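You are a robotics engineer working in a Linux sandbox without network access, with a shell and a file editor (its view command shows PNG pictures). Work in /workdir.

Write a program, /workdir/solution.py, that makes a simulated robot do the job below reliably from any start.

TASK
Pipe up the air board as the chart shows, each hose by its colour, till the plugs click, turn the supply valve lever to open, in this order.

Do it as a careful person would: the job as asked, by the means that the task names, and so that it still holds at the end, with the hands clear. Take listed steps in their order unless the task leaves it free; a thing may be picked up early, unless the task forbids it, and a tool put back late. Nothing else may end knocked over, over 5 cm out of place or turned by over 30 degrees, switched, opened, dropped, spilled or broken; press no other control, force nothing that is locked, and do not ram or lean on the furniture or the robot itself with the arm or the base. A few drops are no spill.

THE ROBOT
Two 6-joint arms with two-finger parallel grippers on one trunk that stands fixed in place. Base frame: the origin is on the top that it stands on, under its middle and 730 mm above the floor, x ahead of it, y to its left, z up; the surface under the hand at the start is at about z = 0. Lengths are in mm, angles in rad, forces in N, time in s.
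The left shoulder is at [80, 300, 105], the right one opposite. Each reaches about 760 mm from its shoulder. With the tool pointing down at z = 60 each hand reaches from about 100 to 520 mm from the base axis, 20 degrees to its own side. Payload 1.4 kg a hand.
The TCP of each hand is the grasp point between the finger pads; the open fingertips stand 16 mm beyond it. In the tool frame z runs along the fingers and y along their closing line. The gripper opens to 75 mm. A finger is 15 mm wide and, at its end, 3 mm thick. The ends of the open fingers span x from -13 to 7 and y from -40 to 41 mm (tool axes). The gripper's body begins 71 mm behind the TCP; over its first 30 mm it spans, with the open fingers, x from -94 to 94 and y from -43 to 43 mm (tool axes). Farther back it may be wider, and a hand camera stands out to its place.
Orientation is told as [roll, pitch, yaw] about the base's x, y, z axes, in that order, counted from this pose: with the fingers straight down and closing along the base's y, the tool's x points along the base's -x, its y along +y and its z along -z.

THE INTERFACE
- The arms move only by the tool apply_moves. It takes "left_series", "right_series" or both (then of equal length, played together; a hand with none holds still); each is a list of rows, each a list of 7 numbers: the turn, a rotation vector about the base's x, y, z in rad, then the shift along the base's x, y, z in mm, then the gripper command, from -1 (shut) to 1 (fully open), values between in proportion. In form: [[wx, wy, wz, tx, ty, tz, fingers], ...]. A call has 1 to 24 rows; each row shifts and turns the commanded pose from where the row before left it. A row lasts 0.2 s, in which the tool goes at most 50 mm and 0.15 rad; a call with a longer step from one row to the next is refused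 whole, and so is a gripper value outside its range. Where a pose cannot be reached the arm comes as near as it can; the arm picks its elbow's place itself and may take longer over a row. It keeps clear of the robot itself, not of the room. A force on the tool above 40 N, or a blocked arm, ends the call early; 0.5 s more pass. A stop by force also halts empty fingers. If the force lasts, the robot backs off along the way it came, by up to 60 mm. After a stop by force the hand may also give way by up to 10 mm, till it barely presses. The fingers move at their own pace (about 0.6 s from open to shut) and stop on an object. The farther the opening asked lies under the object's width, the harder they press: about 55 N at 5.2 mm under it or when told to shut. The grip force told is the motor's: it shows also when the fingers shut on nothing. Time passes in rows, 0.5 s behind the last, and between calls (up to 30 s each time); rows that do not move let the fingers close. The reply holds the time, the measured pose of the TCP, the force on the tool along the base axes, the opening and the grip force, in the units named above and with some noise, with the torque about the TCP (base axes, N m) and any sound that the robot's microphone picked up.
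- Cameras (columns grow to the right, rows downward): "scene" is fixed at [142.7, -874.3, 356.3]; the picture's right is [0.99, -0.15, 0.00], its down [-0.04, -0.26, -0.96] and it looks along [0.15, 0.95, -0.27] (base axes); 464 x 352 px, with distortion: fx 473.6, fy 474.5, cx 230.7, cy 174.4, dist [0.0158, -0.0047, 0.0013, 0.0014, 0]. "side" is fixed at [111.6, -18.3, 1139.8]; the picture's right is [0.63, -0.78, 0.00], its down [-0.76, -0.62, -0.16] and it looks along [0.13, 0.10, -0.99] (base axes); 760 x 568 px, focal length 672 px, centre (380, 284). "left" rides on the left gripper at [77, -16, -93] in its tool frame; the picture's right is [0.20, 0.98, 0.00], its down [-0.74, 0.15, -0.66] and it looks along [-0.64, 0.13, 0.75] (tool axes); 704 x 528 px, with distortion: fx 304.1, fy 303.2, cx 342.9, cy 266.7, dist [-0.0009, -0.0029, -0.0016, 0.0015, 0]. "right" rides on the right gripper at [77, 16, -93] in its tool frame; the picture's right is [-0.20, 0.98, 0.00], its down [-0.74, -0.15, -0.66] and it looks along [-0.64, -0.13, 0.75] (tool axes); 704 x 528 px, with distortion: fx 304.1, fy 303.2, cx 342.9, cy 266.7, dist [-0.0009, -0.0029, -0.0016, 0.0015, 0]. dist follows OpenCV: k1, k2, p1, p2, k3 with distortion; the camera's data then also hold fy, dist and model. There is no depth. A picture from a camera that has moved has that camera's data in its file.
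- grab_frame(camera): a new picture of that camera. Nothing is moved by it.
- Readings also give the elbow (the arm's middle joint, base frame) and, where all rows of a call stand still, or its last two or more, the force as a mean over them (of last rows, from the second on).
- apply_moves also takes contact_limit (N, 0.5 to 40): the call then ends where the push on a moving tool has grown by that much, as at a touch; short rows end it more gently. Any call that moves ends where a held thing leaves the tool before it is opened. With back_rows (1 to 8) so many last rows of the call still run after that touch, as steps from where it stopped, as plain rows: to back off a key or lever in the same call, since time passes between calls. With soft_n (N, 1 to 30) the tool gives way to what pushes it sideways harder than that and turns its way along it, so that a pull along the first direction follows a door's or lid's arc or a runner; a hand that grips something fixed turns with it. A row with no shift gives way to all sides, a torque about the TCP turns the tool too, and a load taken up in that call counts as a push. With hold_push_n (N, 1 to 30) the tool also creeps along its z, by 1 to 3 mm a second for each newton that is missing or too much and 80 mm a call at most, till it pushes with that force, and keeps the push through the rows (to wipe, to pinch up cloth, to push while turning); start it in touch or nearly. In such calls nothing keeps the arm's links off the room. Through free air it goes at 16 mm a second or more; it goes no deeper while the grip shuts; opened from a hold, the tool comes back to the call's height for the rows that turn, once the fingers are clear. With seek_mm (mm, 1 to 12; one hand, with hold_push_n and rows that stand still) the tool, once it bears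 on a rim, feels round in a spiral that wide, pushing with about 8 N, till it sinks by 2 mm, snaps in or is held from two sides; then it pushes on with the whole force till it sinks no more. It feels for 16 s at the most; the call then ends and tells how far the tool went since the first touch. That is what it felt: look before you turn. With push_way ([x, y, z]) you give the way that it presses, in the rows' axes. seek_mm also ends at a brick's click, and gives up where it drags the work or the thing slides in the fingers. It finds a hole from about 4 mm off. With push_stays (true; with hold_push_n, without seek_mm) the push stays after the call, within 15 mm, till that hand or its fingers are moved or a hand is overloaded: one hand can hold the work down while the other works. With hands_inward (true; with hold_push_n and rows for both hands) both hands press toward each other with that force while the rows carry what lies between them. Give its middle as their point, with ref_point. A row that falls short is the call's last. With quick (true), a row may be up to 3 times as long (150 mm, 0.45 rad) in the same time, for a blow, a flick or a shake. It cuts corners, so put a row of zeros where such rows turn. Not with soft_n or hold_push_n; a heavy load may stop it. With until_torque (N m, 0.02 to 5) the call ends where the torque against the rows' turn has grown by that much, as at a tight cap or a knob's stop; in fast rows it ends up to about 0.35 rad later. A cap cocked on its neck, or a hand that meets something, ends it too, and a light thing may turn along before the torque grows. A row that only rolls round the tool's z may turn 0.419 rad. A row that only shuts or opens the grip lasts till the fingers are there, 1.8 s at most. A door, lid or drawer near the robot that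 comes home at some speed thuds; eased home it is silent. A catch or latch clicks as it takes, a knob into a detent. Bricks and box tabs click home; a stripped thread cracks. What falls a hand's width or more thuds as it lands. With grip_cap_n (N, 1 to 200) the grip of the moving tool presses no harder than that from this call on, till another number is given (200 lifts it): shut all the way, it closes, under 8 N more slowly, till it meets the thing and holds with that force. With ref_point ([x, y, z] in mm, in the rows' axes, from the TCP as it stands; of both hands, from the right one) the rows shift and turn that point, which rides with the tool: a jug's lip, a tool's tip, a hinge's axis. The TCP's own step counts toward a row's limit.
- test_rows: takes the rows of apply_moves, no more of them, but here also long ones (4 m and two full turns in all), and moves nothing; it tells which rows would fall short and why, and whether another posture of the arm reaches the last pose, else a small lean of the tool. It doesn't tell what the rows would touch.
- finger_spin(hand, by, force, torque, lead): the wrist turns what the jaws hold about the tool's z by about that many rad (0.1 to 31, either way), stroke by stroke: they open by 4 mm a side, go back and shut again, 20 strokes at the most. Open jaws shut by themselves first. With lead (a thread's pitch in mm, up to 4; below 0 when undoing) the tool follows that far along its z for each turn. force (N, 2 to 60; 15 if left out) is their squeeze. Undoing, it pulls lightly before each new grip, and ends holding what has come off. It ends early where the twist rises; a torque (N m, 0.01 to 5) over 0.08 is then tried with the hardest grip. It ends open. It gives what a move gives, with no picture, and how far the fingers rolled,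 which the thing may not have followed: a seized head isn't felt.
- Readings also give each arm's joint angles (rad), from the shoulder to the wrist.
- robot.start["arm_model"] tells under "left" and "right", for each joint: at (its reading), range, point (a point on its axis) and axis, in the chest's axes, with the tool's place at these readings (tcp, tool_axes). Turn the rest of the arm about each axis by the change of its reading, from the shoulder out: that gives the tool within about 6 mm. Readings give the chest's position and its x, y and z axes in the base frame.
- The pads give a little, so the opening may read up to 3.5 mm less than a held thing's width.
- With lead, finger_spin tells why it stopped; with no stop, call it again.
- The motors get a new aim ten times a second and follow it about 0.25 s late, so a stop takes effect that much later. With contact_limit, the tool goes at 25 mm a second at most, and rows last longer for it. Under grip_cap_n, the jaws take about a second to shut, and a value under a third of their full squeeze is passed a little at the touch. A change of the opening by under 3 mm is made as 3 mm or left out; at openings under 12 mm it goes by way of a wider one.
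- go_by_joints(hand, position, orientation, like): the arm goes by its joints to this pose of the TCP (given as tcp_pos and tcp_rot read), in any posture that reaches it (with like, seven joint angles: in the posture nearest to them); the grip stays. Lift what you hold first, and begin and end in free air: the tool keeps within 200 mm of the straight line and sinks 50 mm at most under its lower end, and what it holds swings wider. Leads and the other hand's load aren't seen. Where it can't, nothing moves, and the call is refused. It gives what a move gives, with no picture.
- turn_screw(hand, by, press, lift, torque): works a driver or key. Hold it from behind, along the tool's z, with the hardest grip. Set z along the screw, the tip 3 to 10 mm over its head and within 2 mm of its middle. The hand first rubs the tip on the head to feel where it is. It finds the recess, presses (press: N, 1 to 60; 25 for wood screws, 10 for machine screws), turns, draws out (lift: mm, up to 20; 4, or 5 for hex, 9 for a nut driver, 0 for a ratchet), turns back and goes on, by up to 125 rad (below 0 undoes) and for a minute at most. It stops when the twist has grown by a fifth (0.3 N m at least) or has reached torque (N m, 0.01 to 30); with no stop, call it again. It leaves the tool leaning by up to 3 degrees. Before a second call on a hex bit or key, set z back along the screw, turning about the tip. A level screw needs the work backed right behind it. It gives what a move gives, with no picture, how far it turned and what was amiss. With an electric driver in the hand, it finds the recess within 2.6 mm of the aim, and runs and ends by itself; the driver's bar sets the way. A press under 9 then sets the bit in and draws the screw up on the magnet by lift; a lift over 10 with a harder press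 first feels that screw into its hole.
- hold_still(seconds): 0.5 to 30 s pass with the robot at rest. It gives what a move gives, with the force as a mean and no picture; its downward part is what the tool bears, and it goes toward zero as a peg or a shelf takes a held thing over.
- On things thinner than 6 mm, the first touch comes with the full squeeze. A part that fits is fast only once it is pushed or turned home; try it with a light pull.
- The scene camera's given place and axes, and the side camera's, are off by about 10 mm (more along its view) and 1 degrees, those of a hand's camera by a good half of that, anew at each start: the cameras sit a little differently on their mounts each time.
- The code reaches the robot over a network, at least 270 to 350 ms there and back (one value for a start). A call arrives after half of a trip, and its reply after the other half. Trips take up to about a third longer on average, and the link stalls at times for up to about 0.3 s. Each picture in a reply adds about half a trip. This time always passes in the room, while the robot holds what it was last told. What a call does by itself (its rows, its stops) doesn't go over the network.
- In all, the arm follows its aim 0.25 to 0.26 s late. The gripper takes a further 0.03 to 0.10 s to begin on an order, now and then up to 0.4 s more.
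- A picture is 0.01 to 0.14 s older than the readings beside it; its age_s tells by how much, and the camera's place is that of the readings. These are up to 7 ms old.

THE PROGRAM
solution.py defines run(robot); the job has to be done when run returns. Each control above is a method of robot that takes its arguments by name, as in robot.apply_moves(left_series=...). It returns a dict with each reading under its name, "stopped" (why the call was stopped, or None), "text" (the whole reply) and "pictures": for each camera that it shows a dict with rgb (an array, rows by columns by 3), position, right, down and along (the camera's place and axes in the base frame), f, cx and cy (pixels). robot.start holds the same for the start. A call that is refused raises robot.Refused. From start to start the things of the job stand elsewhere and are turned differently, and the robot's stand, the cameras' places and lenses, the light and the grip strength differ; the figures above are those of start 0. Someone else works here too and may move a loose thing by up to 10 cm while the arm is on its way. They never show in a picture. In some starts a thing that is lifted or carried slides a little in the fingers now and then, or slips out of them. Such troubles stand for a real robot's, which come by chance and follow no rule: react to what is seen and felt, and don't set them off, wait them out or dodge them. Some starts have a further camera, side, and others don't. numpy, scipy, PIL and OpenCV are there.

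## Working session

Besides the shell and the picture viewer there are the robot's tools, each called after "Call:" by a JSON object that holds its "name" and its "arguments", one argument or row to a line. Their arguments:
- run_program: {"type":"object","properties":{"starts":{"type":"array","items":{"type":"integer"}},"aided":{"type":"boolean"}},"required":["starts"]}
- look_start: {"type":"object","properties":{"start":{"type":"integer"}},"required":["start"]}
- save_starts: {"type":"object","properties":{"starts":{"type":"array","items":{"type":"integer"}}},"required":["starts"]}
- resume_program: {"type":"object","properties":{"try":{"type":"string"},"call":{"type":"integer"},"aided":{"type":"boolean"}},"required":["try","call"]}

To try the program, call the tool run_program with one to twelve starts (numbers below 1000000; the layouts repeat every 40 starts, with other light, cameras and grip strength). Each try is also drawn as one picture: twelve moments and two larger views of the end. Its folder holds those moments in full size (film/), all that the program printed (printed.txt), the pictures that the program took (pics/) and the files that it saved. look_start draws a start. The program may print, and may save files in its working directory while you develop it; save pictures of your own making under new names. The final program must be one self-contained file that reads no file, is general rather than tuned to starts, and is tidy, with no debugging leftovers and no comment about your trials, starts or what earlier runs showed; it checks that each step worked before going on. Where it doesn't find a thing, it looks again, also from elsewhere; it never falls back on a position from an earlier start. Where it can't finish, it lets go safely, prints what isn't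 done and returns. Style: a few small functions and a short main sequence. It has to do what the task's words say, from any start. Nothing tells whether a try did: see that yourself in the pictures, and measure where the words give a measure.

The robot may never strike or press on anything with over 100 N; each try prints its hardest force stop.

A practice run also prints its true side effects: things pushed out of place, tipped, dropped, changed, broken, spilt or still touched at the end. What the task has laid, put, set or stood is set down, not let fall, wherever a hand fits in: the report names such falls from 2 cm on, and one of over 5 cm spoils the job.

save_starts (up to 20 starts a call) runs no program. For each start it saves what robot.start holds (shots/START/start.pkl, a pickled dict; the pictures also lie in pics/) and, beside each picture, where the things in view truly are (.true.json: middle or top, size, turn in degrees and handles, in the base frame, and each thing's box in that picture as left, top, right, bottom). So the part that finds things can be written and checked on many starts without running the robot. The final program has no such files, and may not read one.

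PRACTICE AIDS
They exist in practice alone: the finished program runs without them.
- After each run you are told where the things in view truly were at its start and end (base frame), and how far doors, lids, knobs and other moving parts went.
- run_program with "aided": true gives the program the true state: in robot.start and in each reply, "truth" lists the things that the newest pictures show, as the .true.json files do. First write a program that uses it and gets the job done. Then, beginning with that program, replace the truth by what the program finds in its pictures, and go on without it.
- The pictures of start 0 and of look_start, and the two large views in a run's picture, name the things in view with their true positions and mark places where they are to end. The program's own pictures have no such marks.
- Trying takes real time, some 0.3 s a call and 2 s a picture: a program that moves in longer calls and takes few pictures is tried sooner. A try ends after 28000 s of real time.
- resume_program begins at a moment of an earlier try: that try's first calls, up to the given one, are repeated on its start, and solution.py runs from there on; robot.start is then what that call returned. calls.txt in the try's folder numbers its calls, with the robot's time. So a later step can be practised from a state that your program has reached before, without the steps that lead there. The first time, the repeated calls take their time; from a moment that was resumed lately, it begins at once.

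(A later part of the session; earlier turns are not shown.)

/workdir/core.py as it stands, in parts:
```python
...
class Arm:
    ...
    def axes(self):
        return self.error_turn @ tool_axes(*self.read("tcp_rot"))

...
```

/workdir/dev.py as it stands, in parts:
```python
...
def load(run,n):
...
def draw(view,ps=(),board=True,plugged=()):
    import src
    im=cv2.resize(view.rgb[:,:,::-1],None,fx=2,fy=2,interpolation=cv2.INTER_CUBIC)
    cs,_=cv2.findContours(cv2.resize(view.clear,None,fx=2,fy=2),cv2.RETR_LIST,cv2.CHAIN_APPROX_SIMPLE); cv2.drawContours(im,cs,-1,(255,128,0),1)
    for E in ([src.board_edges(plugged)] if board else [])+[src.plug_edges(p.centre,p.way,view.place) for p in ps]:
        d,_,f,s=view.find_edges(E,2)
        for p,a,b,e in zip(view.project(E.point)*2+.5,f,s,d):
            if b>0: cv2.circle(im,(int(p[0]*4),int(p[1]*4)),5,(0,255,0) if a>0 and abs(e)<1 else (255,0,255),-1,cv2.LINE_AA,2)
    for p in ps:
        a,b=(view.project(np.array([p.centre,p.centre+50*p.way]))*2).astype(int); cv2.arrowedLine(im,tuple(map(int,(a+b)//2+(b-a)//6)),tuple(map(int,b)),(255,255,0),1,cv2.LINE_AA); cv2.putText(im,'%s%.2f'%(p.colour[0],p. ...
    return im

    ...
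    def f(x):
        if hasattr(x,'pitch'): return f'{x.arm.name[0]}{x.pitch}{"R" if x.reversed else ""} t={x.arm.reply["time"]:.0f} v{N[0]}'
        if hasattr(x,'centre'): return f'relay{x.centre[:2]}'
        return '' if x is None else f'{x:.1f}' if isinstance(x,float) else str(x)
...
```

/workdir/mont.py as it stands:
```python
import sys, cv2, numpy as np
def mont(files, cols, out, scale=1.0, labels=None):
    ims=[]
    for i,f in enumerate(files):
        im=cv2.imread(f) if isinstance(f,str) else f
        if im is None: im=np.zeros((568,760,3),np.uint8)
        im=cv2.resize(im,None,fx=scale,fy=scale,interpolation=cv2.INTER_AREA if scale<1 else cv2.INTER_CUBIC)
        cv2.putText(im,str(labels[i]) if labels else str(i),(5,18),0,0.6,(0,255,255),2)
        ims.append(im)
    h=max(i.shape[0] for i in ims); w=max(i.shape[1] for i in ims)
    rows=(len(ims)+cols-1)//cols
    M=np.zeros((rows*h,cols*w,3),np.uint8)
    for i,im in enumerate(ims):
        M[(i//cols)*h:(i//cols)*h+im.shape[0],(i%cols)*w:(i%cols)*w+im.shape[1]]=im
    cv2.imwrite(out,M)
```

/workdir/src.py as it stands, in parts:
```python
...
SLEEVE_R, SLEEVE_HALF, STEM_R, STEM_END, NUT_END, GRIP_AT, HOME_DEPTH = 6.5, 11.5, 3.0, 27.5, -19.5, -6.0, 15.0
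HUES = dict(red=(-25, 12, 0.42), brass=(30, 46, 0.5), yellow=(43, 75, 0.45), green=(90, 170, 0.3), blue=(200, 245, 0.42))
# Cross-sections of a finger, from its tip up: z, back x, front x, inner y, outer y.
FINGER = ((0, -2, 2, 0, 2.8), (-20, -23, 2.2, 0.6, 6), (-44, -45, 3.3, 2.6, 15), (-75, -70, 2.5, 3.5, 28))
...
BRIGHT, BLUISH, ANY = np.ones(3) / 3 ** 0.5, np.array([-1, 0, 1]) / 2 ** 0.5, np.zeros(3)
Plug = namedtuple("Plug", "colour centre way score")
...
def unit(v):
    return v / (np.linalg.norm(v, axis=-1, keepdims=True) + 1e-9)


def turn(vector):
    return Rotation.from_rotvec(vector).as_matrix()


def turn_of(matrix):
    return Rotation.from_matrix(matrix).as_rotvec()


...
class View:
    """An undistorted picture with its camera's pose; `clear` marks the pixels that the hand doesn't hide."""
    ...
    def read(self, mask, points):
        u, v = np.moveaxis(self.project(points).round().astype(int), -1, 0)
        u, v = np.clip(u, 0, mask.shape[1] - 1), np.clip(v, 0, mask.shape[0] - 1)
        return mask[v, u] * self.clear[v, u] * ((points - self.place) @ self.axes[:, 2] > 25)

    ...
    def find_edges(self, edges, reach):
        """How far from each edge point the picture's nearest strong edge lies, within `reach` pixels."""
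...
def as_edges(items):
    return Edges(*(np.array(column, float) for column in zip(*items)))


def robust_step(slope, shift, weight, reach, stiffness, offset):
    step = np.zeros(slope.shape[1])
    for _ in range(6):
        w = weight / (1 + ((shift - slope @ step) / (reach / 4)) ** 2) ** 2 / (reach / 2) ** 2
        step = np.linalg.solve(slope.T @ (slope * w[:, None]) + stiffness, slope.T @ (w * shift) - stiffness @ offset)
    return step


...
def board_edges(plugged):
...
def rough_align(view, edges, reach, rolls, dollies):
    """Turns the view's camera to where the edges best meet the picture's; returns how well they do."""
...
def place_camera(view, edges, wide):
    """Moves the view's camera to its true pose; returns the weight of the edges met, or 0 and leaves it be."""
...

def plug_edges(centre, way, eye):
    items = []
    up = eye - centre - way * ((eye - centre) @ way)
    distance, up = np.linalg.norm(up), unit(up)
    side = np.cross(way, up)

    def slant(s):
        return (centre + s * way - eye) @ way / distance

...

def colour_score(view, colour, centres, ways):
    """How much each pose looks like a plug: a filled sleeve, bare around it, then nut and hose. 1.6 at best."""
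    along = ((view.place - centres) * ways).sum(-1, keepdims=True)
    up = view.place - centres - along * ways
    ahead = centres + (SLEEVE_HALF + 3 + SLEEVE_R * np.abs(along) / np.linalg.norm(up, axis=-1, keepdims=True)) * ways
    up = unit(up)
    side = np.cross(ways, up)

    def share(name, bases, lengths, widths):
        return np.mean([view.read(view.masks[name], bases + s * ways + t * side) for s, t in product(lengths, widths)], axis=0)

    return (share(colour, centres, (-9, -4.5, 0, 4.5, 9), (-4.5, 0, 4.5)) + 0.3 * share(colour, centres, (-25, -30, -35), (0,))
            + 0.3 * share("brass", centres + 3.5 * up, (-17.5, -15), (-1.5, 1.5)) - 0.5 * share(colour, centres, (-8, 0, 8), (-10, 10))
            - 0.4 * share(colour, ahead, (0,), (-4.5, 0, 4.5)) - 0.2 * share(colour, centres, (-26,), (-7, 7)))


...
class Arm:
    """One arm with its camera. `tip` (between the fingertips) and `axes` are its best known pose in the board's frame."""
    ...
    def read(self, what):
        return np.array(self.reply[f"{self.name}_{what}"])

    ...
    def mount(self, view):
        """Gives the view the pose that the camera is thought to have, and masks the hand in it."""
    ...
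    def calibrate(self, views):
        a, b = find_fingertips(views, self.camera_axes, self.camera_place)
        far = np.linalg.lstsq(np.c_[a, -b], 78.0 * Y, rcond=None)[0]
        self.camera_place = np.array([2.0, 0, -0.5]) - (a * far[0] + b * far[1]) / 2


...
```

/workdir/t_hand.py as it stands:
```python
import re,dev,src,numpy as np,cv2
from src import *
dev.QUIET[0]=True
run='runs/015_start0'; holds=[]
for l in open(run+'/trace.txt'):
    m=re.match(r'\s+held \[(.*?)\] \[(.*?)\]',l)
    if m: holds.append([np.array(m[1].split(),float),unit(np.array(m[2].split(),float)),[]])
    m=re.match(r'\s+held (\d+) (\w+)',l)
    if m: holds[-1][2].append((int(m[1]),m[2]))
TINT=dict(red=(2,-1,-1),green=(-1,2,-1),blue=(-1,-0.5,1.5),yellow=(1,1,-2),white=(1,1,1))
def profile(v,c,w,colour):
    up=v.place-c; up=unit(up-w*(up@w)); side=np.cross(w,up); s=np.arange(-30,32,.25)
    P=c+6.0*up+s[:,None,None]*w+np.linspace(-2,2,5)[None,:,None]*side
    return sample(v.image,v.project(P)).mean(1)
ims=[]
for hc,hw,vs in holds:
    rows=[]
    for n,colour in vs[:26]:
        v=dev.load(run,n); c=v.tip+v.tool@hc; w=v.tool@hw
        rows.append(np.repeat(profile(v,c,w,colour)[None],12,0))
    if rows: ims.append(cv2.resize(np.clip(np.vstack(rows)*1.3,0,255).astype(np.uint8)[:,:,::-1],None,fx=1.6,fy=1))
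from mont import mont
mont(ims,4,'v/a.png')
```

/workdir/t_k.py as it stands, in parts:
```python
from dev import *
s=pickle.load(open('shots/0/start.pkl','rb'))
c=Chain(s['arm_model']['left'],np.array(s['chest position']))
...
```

View /workdir/v/a.png

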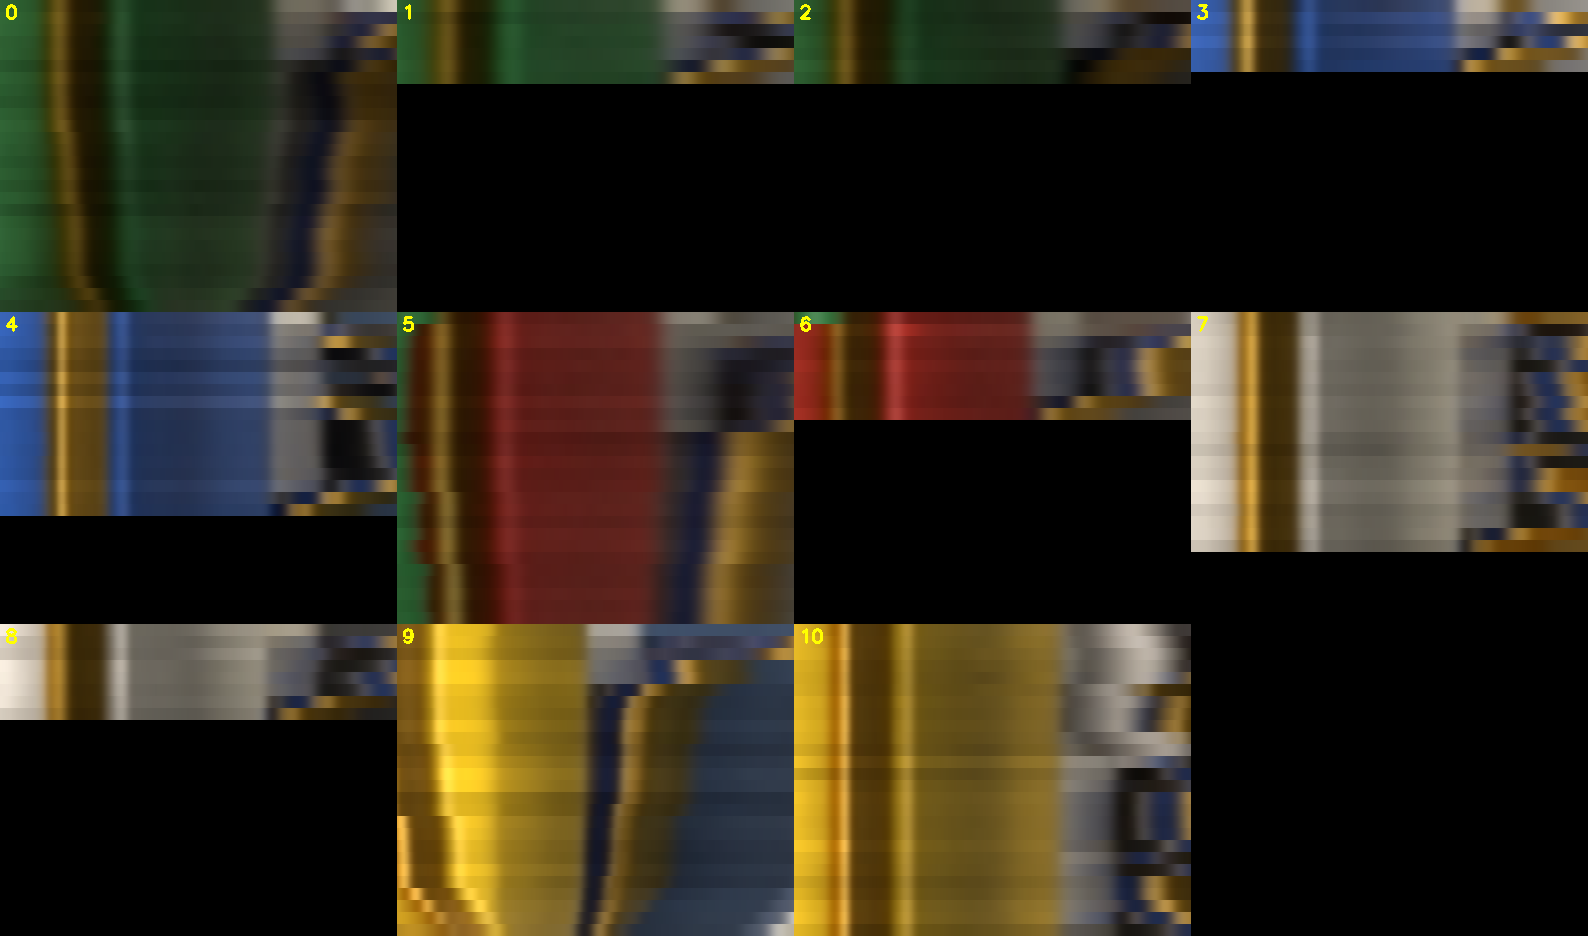

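```bash
cd /workdir && python - <<'E'
s=open('src.py').read()
a=s.index('def plug_edges'); b=s.index('def colour_score')
s=s[:a]+'''def plug_edges(plug, eye):
    """Points on the plug's outline as seen from `eye`, each with the change of colour to expect across it."""
    centre, way, (tint, paint), items = plug.centre, plug.way, unit(np.array(TINTS[plug.colour], float)), []
    up = eye - centre - way * ((eye - centre) @ way)
    distance, up = np.linalg.norm(up), unit(up)
    side = np.cross(way, up)

    def slant(s):
        return (centre + s * way - eye) @ way / distance

    def flank(radius, places, signal, weight):
        for sign in (1, -1):
            out = sign * side * np.sqrt(1 - (radius / distance) ** 2) + up * radius / distance
            items.extend((centre + s * way + radius * out, way, -out, signal, weight, False) for s in places)

    def rim(radius, s, angles, inward, signal, weight):
        for angle in angles:
            out = np.cos(angle) * up + np.sin(angle) * side
            items.append((centre + s * way + radius * out, np.cross(way, out), inward, signal, weight, False))

    hidden = (SLEEVE_R - STEM_R) * max(slant(SLEEVE_HALF), 0)
    flank(SLEEVE_R, np.linspace(-9.5, 9.5, 8), ANY, 1.0)
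    flank(STEM_R, np.linspace(min(SLEEVE_HALF + hidden + 1.5, 23), 25, 4), ANY, 0.5)
    flank(3.0, np.linspace(-30, -24, 3), ANY, 0.3)
    for sign in (1, -1):
        away = sign * slant(sign * SLEEVE_HALF) > -0.1
        rim(SLEEVE_R - 0.2, sign * SLEEVE_HALF, np.linspace(-0.8, 0.8, 9) if away else (1.7, 1.9, -1.7, -1.9), -sign * way, tint, 1.0)
    if slant(-SLEEVE_HALF) > 0.1:
        rim(5.0, -SLEEVE_HALF, np.linspace(-0.7, 0.7, 7), way, paint, 1.0)
    return as_edges([item for item in items if item[0][0] < 0 or item[0][2] < 20])


def fit_plug(views, plug, axes, spread):
    """Fits the plug's outline; `spread` is how far it may shift (mm) and turn (rad) along `axes`. Scores the edges met."""
    frame = np.kron(np.eye(2), axes)
    stiffness, offset = frame @ np.diag(np.array(spread) ** -2.0) @ frame.T, np.zeros(6)
    for reach in (5, 4, 3, 2, 2):
        outlines = [plug_edges(plug, view.place) for view in views]
        shift, pull, found, seen = map(np.concatenate, zip(*(view.find_edges(edges, reach) for view, edges in zip(views, outlines))))
        slope = np.c_[pull, np.cross(np.concatenate([edges.point for edges in outlines]) - plug.centre, pull)]
        step = robust_step(slope, shift, found, reach, stiffness, offset)
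        plug, offset = plug._replace(centre=plug.centre + step[:3], way=turn(step[3:]) @ plug.way), offset + step
    return plug._replace(score=found[np.abs(shift - slope @ step) < 1.0].sum() / max(seen.sum(), 10))


'''+s[b:]
s=s.replace('''# Cross-sections of a finger''','''# For each colour: how the sleeve differs from what is round it, and from the brass nut.
TINTS = dict(red=((2, -1, -1), (2, -1, 0)), green=((-1, 2, -1), (-1, 2, 1)), blue=((-2, -1, 3), (-1, 0, 2)),
             yellow=((1, 1, -2), (1, 1, 0)), white=((1, 1, 1), (1, 1, 2)))
# Cross-sections of a finger''')
open('src.py','w').write(s)
d=open('dev.py').read().replace('src.plug_edges(p.centre,p.way,view.place)','src.plug_edges(p,view.place)'); open('dev.py','w').write(d)
E
cat > t_hand2.py <<'E'
exec(open('t_hand.py').read().split('TINT=')[0])
np.set_printoptions(precision=1)
for hc,hw,vs in holds:
    out=[]
    for n,colour in vs[:14]:
        v=dev.load(run,n); c=v.tip+v.tool@hc; w=v.tool@hw; ax=np.array([w,v.tool[:,1],np.cross(w,v.tool[:,1])]).T
        fits=[(fit_plug([v],Plug(colour,c+s*w,w,0),ax,(4,.7,.3,.1,.15,.05)),s) for s in (0,-4,4,-9,9)]
        p=max(fits,key=lambda f:f[0].score-0.01*abs(f[1]))[0]
        out.append([*((p.centre-c)@ax),*np.degrees(p.way@ax)[1:],10*p.score])
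    if out: print(colour,vs[0][0],len(out),'first',np.array(out[0]),'median',np.median(out,0),'sd',np.std(out,0),'range tilt',np.ptp(out,0)[4].round(1))
E
python t_hand2.py
```

```text
green 18 14 first [ 0.6 -0.1 -0.0 -0.7  2.8  7.4] median [ 0.5 -0.1 -0.0 -0.6  1.0  7.6] sd [0.3 0.2 0.0 0.5 1.8 0.6] range tilt 5.4
green 77 7 first [-1.0 -0.2 -0.0 -0.5 -0.2  8.3] median [-0.7 -0.2  0.0 -0.6  1.6  8.8] sd [0.3 0.1 0.0 0.3 0.9 0.4] range tilt 2.8
green 102 7 first [-0.9 -0.1  0.0 -1.3  0.8  8.0] median [-0.3 -0.1  0.0 -0.8  2.7  8.3] sd [0.3 0.1 0.0 0.4 1.0 0.2] range tilt 2.5
blue 142 6 first [-0.8  0.2  0.0 -0.5  0.5  7.0] median [-0.8  0.3  0.0 -0.4  0.5  7.3] sd [0.1 0.0 0.0 0.2 0.4 0.3] range tilt 1.0
blue 156 14 first [-0.0 -0.1  0.0 -0.0  0.4  8.3] median [ 0.0 -0.2 -0.0 -0.3  0.6  8.3] sd [0.1 0.0 0.0 0.1 0.2 0.3] range tilt 0.5
red 181 14 first [-1.3 -0.1 -0.0 -0.0  2.9  8.3] median [-1.2 -0.1 -0.0 -0.4  3.0  8.3] sd [0.2 0.1 0.0 0.3 0.6 0.4] range tilt 1.7
red 243 9 first [-4.1 -0.2 -0.0 -0.4 -3.8  8.8] median [-4.0 -0.2 -0.0 -0.3 -3.1  8.6] sd [0.2 0.1 0.0 0.4 0.6 0.5] range tilt 2.2
white 270 14 first [ 0.1 -0.2 -0.0 -0.3  1.4  7.1] median [-0.1 -0.2 -0.0 -0.5  0.9  8.4] sd [0.0 0.0 0.0 0.1 0.1 0.4] range tilt 0.6
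white 308 8 first [-0.4 -0.2 -0.0 -0.7  0.7  7.4] median [-0.4 -0.2 -0.0 -0.6  0.8  8.3] sd [0.0 0.0 0.0 0.1 0.1 0.5] range tilt 0.2
yellow 334 14 first [-11.9   0.1  -0.0  -0.1  -1.4   8.9] median [-11.7   0.1  -0.0  -0.3  -1.3   8.8] sd [0.3 0.0 0.0 0.2 0.9 0.6] range tilt 2.9
yellow 402 14 first [-0.4 -0.2 -0.0  0.2  0.2  8.4] median [-0.9 -0.2  0.0 -0.1  2.0  8.3] sd [0.2 0.0 0.0 0.1 0.9 0.4] range tilt 2.2
```

```bash
cd /workdir && ls runs/015_start0/pics | sed -n 9,30p | tr '\n' ' '; cat > t_board.py <<'E'
import json,pickle,time,dev,src,glob,numpy as np,cv2
from src import *
from PIL import Image
dev.QUIET[0]=True
def pic(f):
    d=json.load(open(f.replace('.png','.json'))); d['rgb']=np.array(Image.open(f).convert('RGB')); return d
s=pickle.load(open('shots/0/start.pkl','rb'))
class R: start=s
for name,k in (('left',4),('right',3)):
    a=Arm(R(),name,()); fs=sorted(glob.glob(f'runs/015_start0/pics/*_{name}.png'))[:k+1]; views=[View(pic(f)) for f in fs]; nominal=a.camera_place.copy()
    for i in range(2,k+1):
        a.camera_place=nominal.copy(); a.calibrate(views[:i+1]); v=View(pic(fs[i])); a.axes=v.axes@a.camera_axes.T; a.tip=v.place-a.axes@nominal; a.mount(v); axes,place=v.axes,v.place; E=board_edges(())
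        def aim(o): v.axes,v.place=axes,place-o; return v
        t=time.time(); sc=[(round(float(rough_align(aim(np.array([428,y,0.])),E,46,np.radians((-4,0,4)),(0,)))),y) for y in range(-110,400,40)]
        met=place_camera(aim(np.array([428,130,0.])),E,True); print(name,i,a.camera_place,sorted(sc)[::-1][:5],'true guess',met,v.score,np.degrees(turn_of(v.axes@axes.T)),place-v.place,time.time()-t)
E
python t_board.py
```

```text
002_left.json 002_left.png 005_left.json 005_left.png 008_left.json 008_left.png 011_left.json 011_left.png 012_left.json 012_left.png 016_right.json 016_right.png 019_right.json 019_right.png 022_right.json 022_right.png 023_right.json 023_right.png 028_left.json 028_left.png 030_left.json 030_left.png left 2 [  69.3  -13.5 -108.2] [(1657, 130), (801, 290), (729, 330), (724, 170), (704, 250)] true guess 296.4 (np.float64(296.4), np.float64(310.2)) [-0.3  0.5 -0.4] [429.7 127.2   0.1] 5.653187036514282
left 3 [  69.3  -13.5 -108.2] [(1919, 130), (930, 90), (859, 170), (856, 250), (749, 290)] true guess 386.79999999999995 (np.float64(386.79999999999995), np.float64(405.6)) [-0.1  0.6 -0.5] [429.6 126.9   1.3] 5.970365285873413
left 4 [  69.3  -13.5 -108.3] [(1177, 130), (820, 90), (772, 10), (665, 290), (655, 330)] true guess 238.29999999999998 (np.float64(238.29999999999998), np.float64(256.5)) [-0.5  0.3 -0.6] [430.7 128.0  -0.0] 3.8828585147857666
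right 2 [  80.1   14.4 -117.4] [(798, 130), (696, 90), (548, 290), (537, -30), (486, 250)] true guess 229.2 (np.float64(229.2), np.float64(273.5)) [ 1.8 -4.2 -2.4] [437.6 118.9   4.6] 4.087896823883057
right 3 [  80.1   14.4 -117.4] [(1238, 90), (994, 130), (868, -30), (774, 50), (685, -70)] true guess 277.2 (np.float64(277.2), np.float64(347.1)) [ 2.1 -4.1 -2.5] [439.2 116.8   6.3] 6.000161647796631
```

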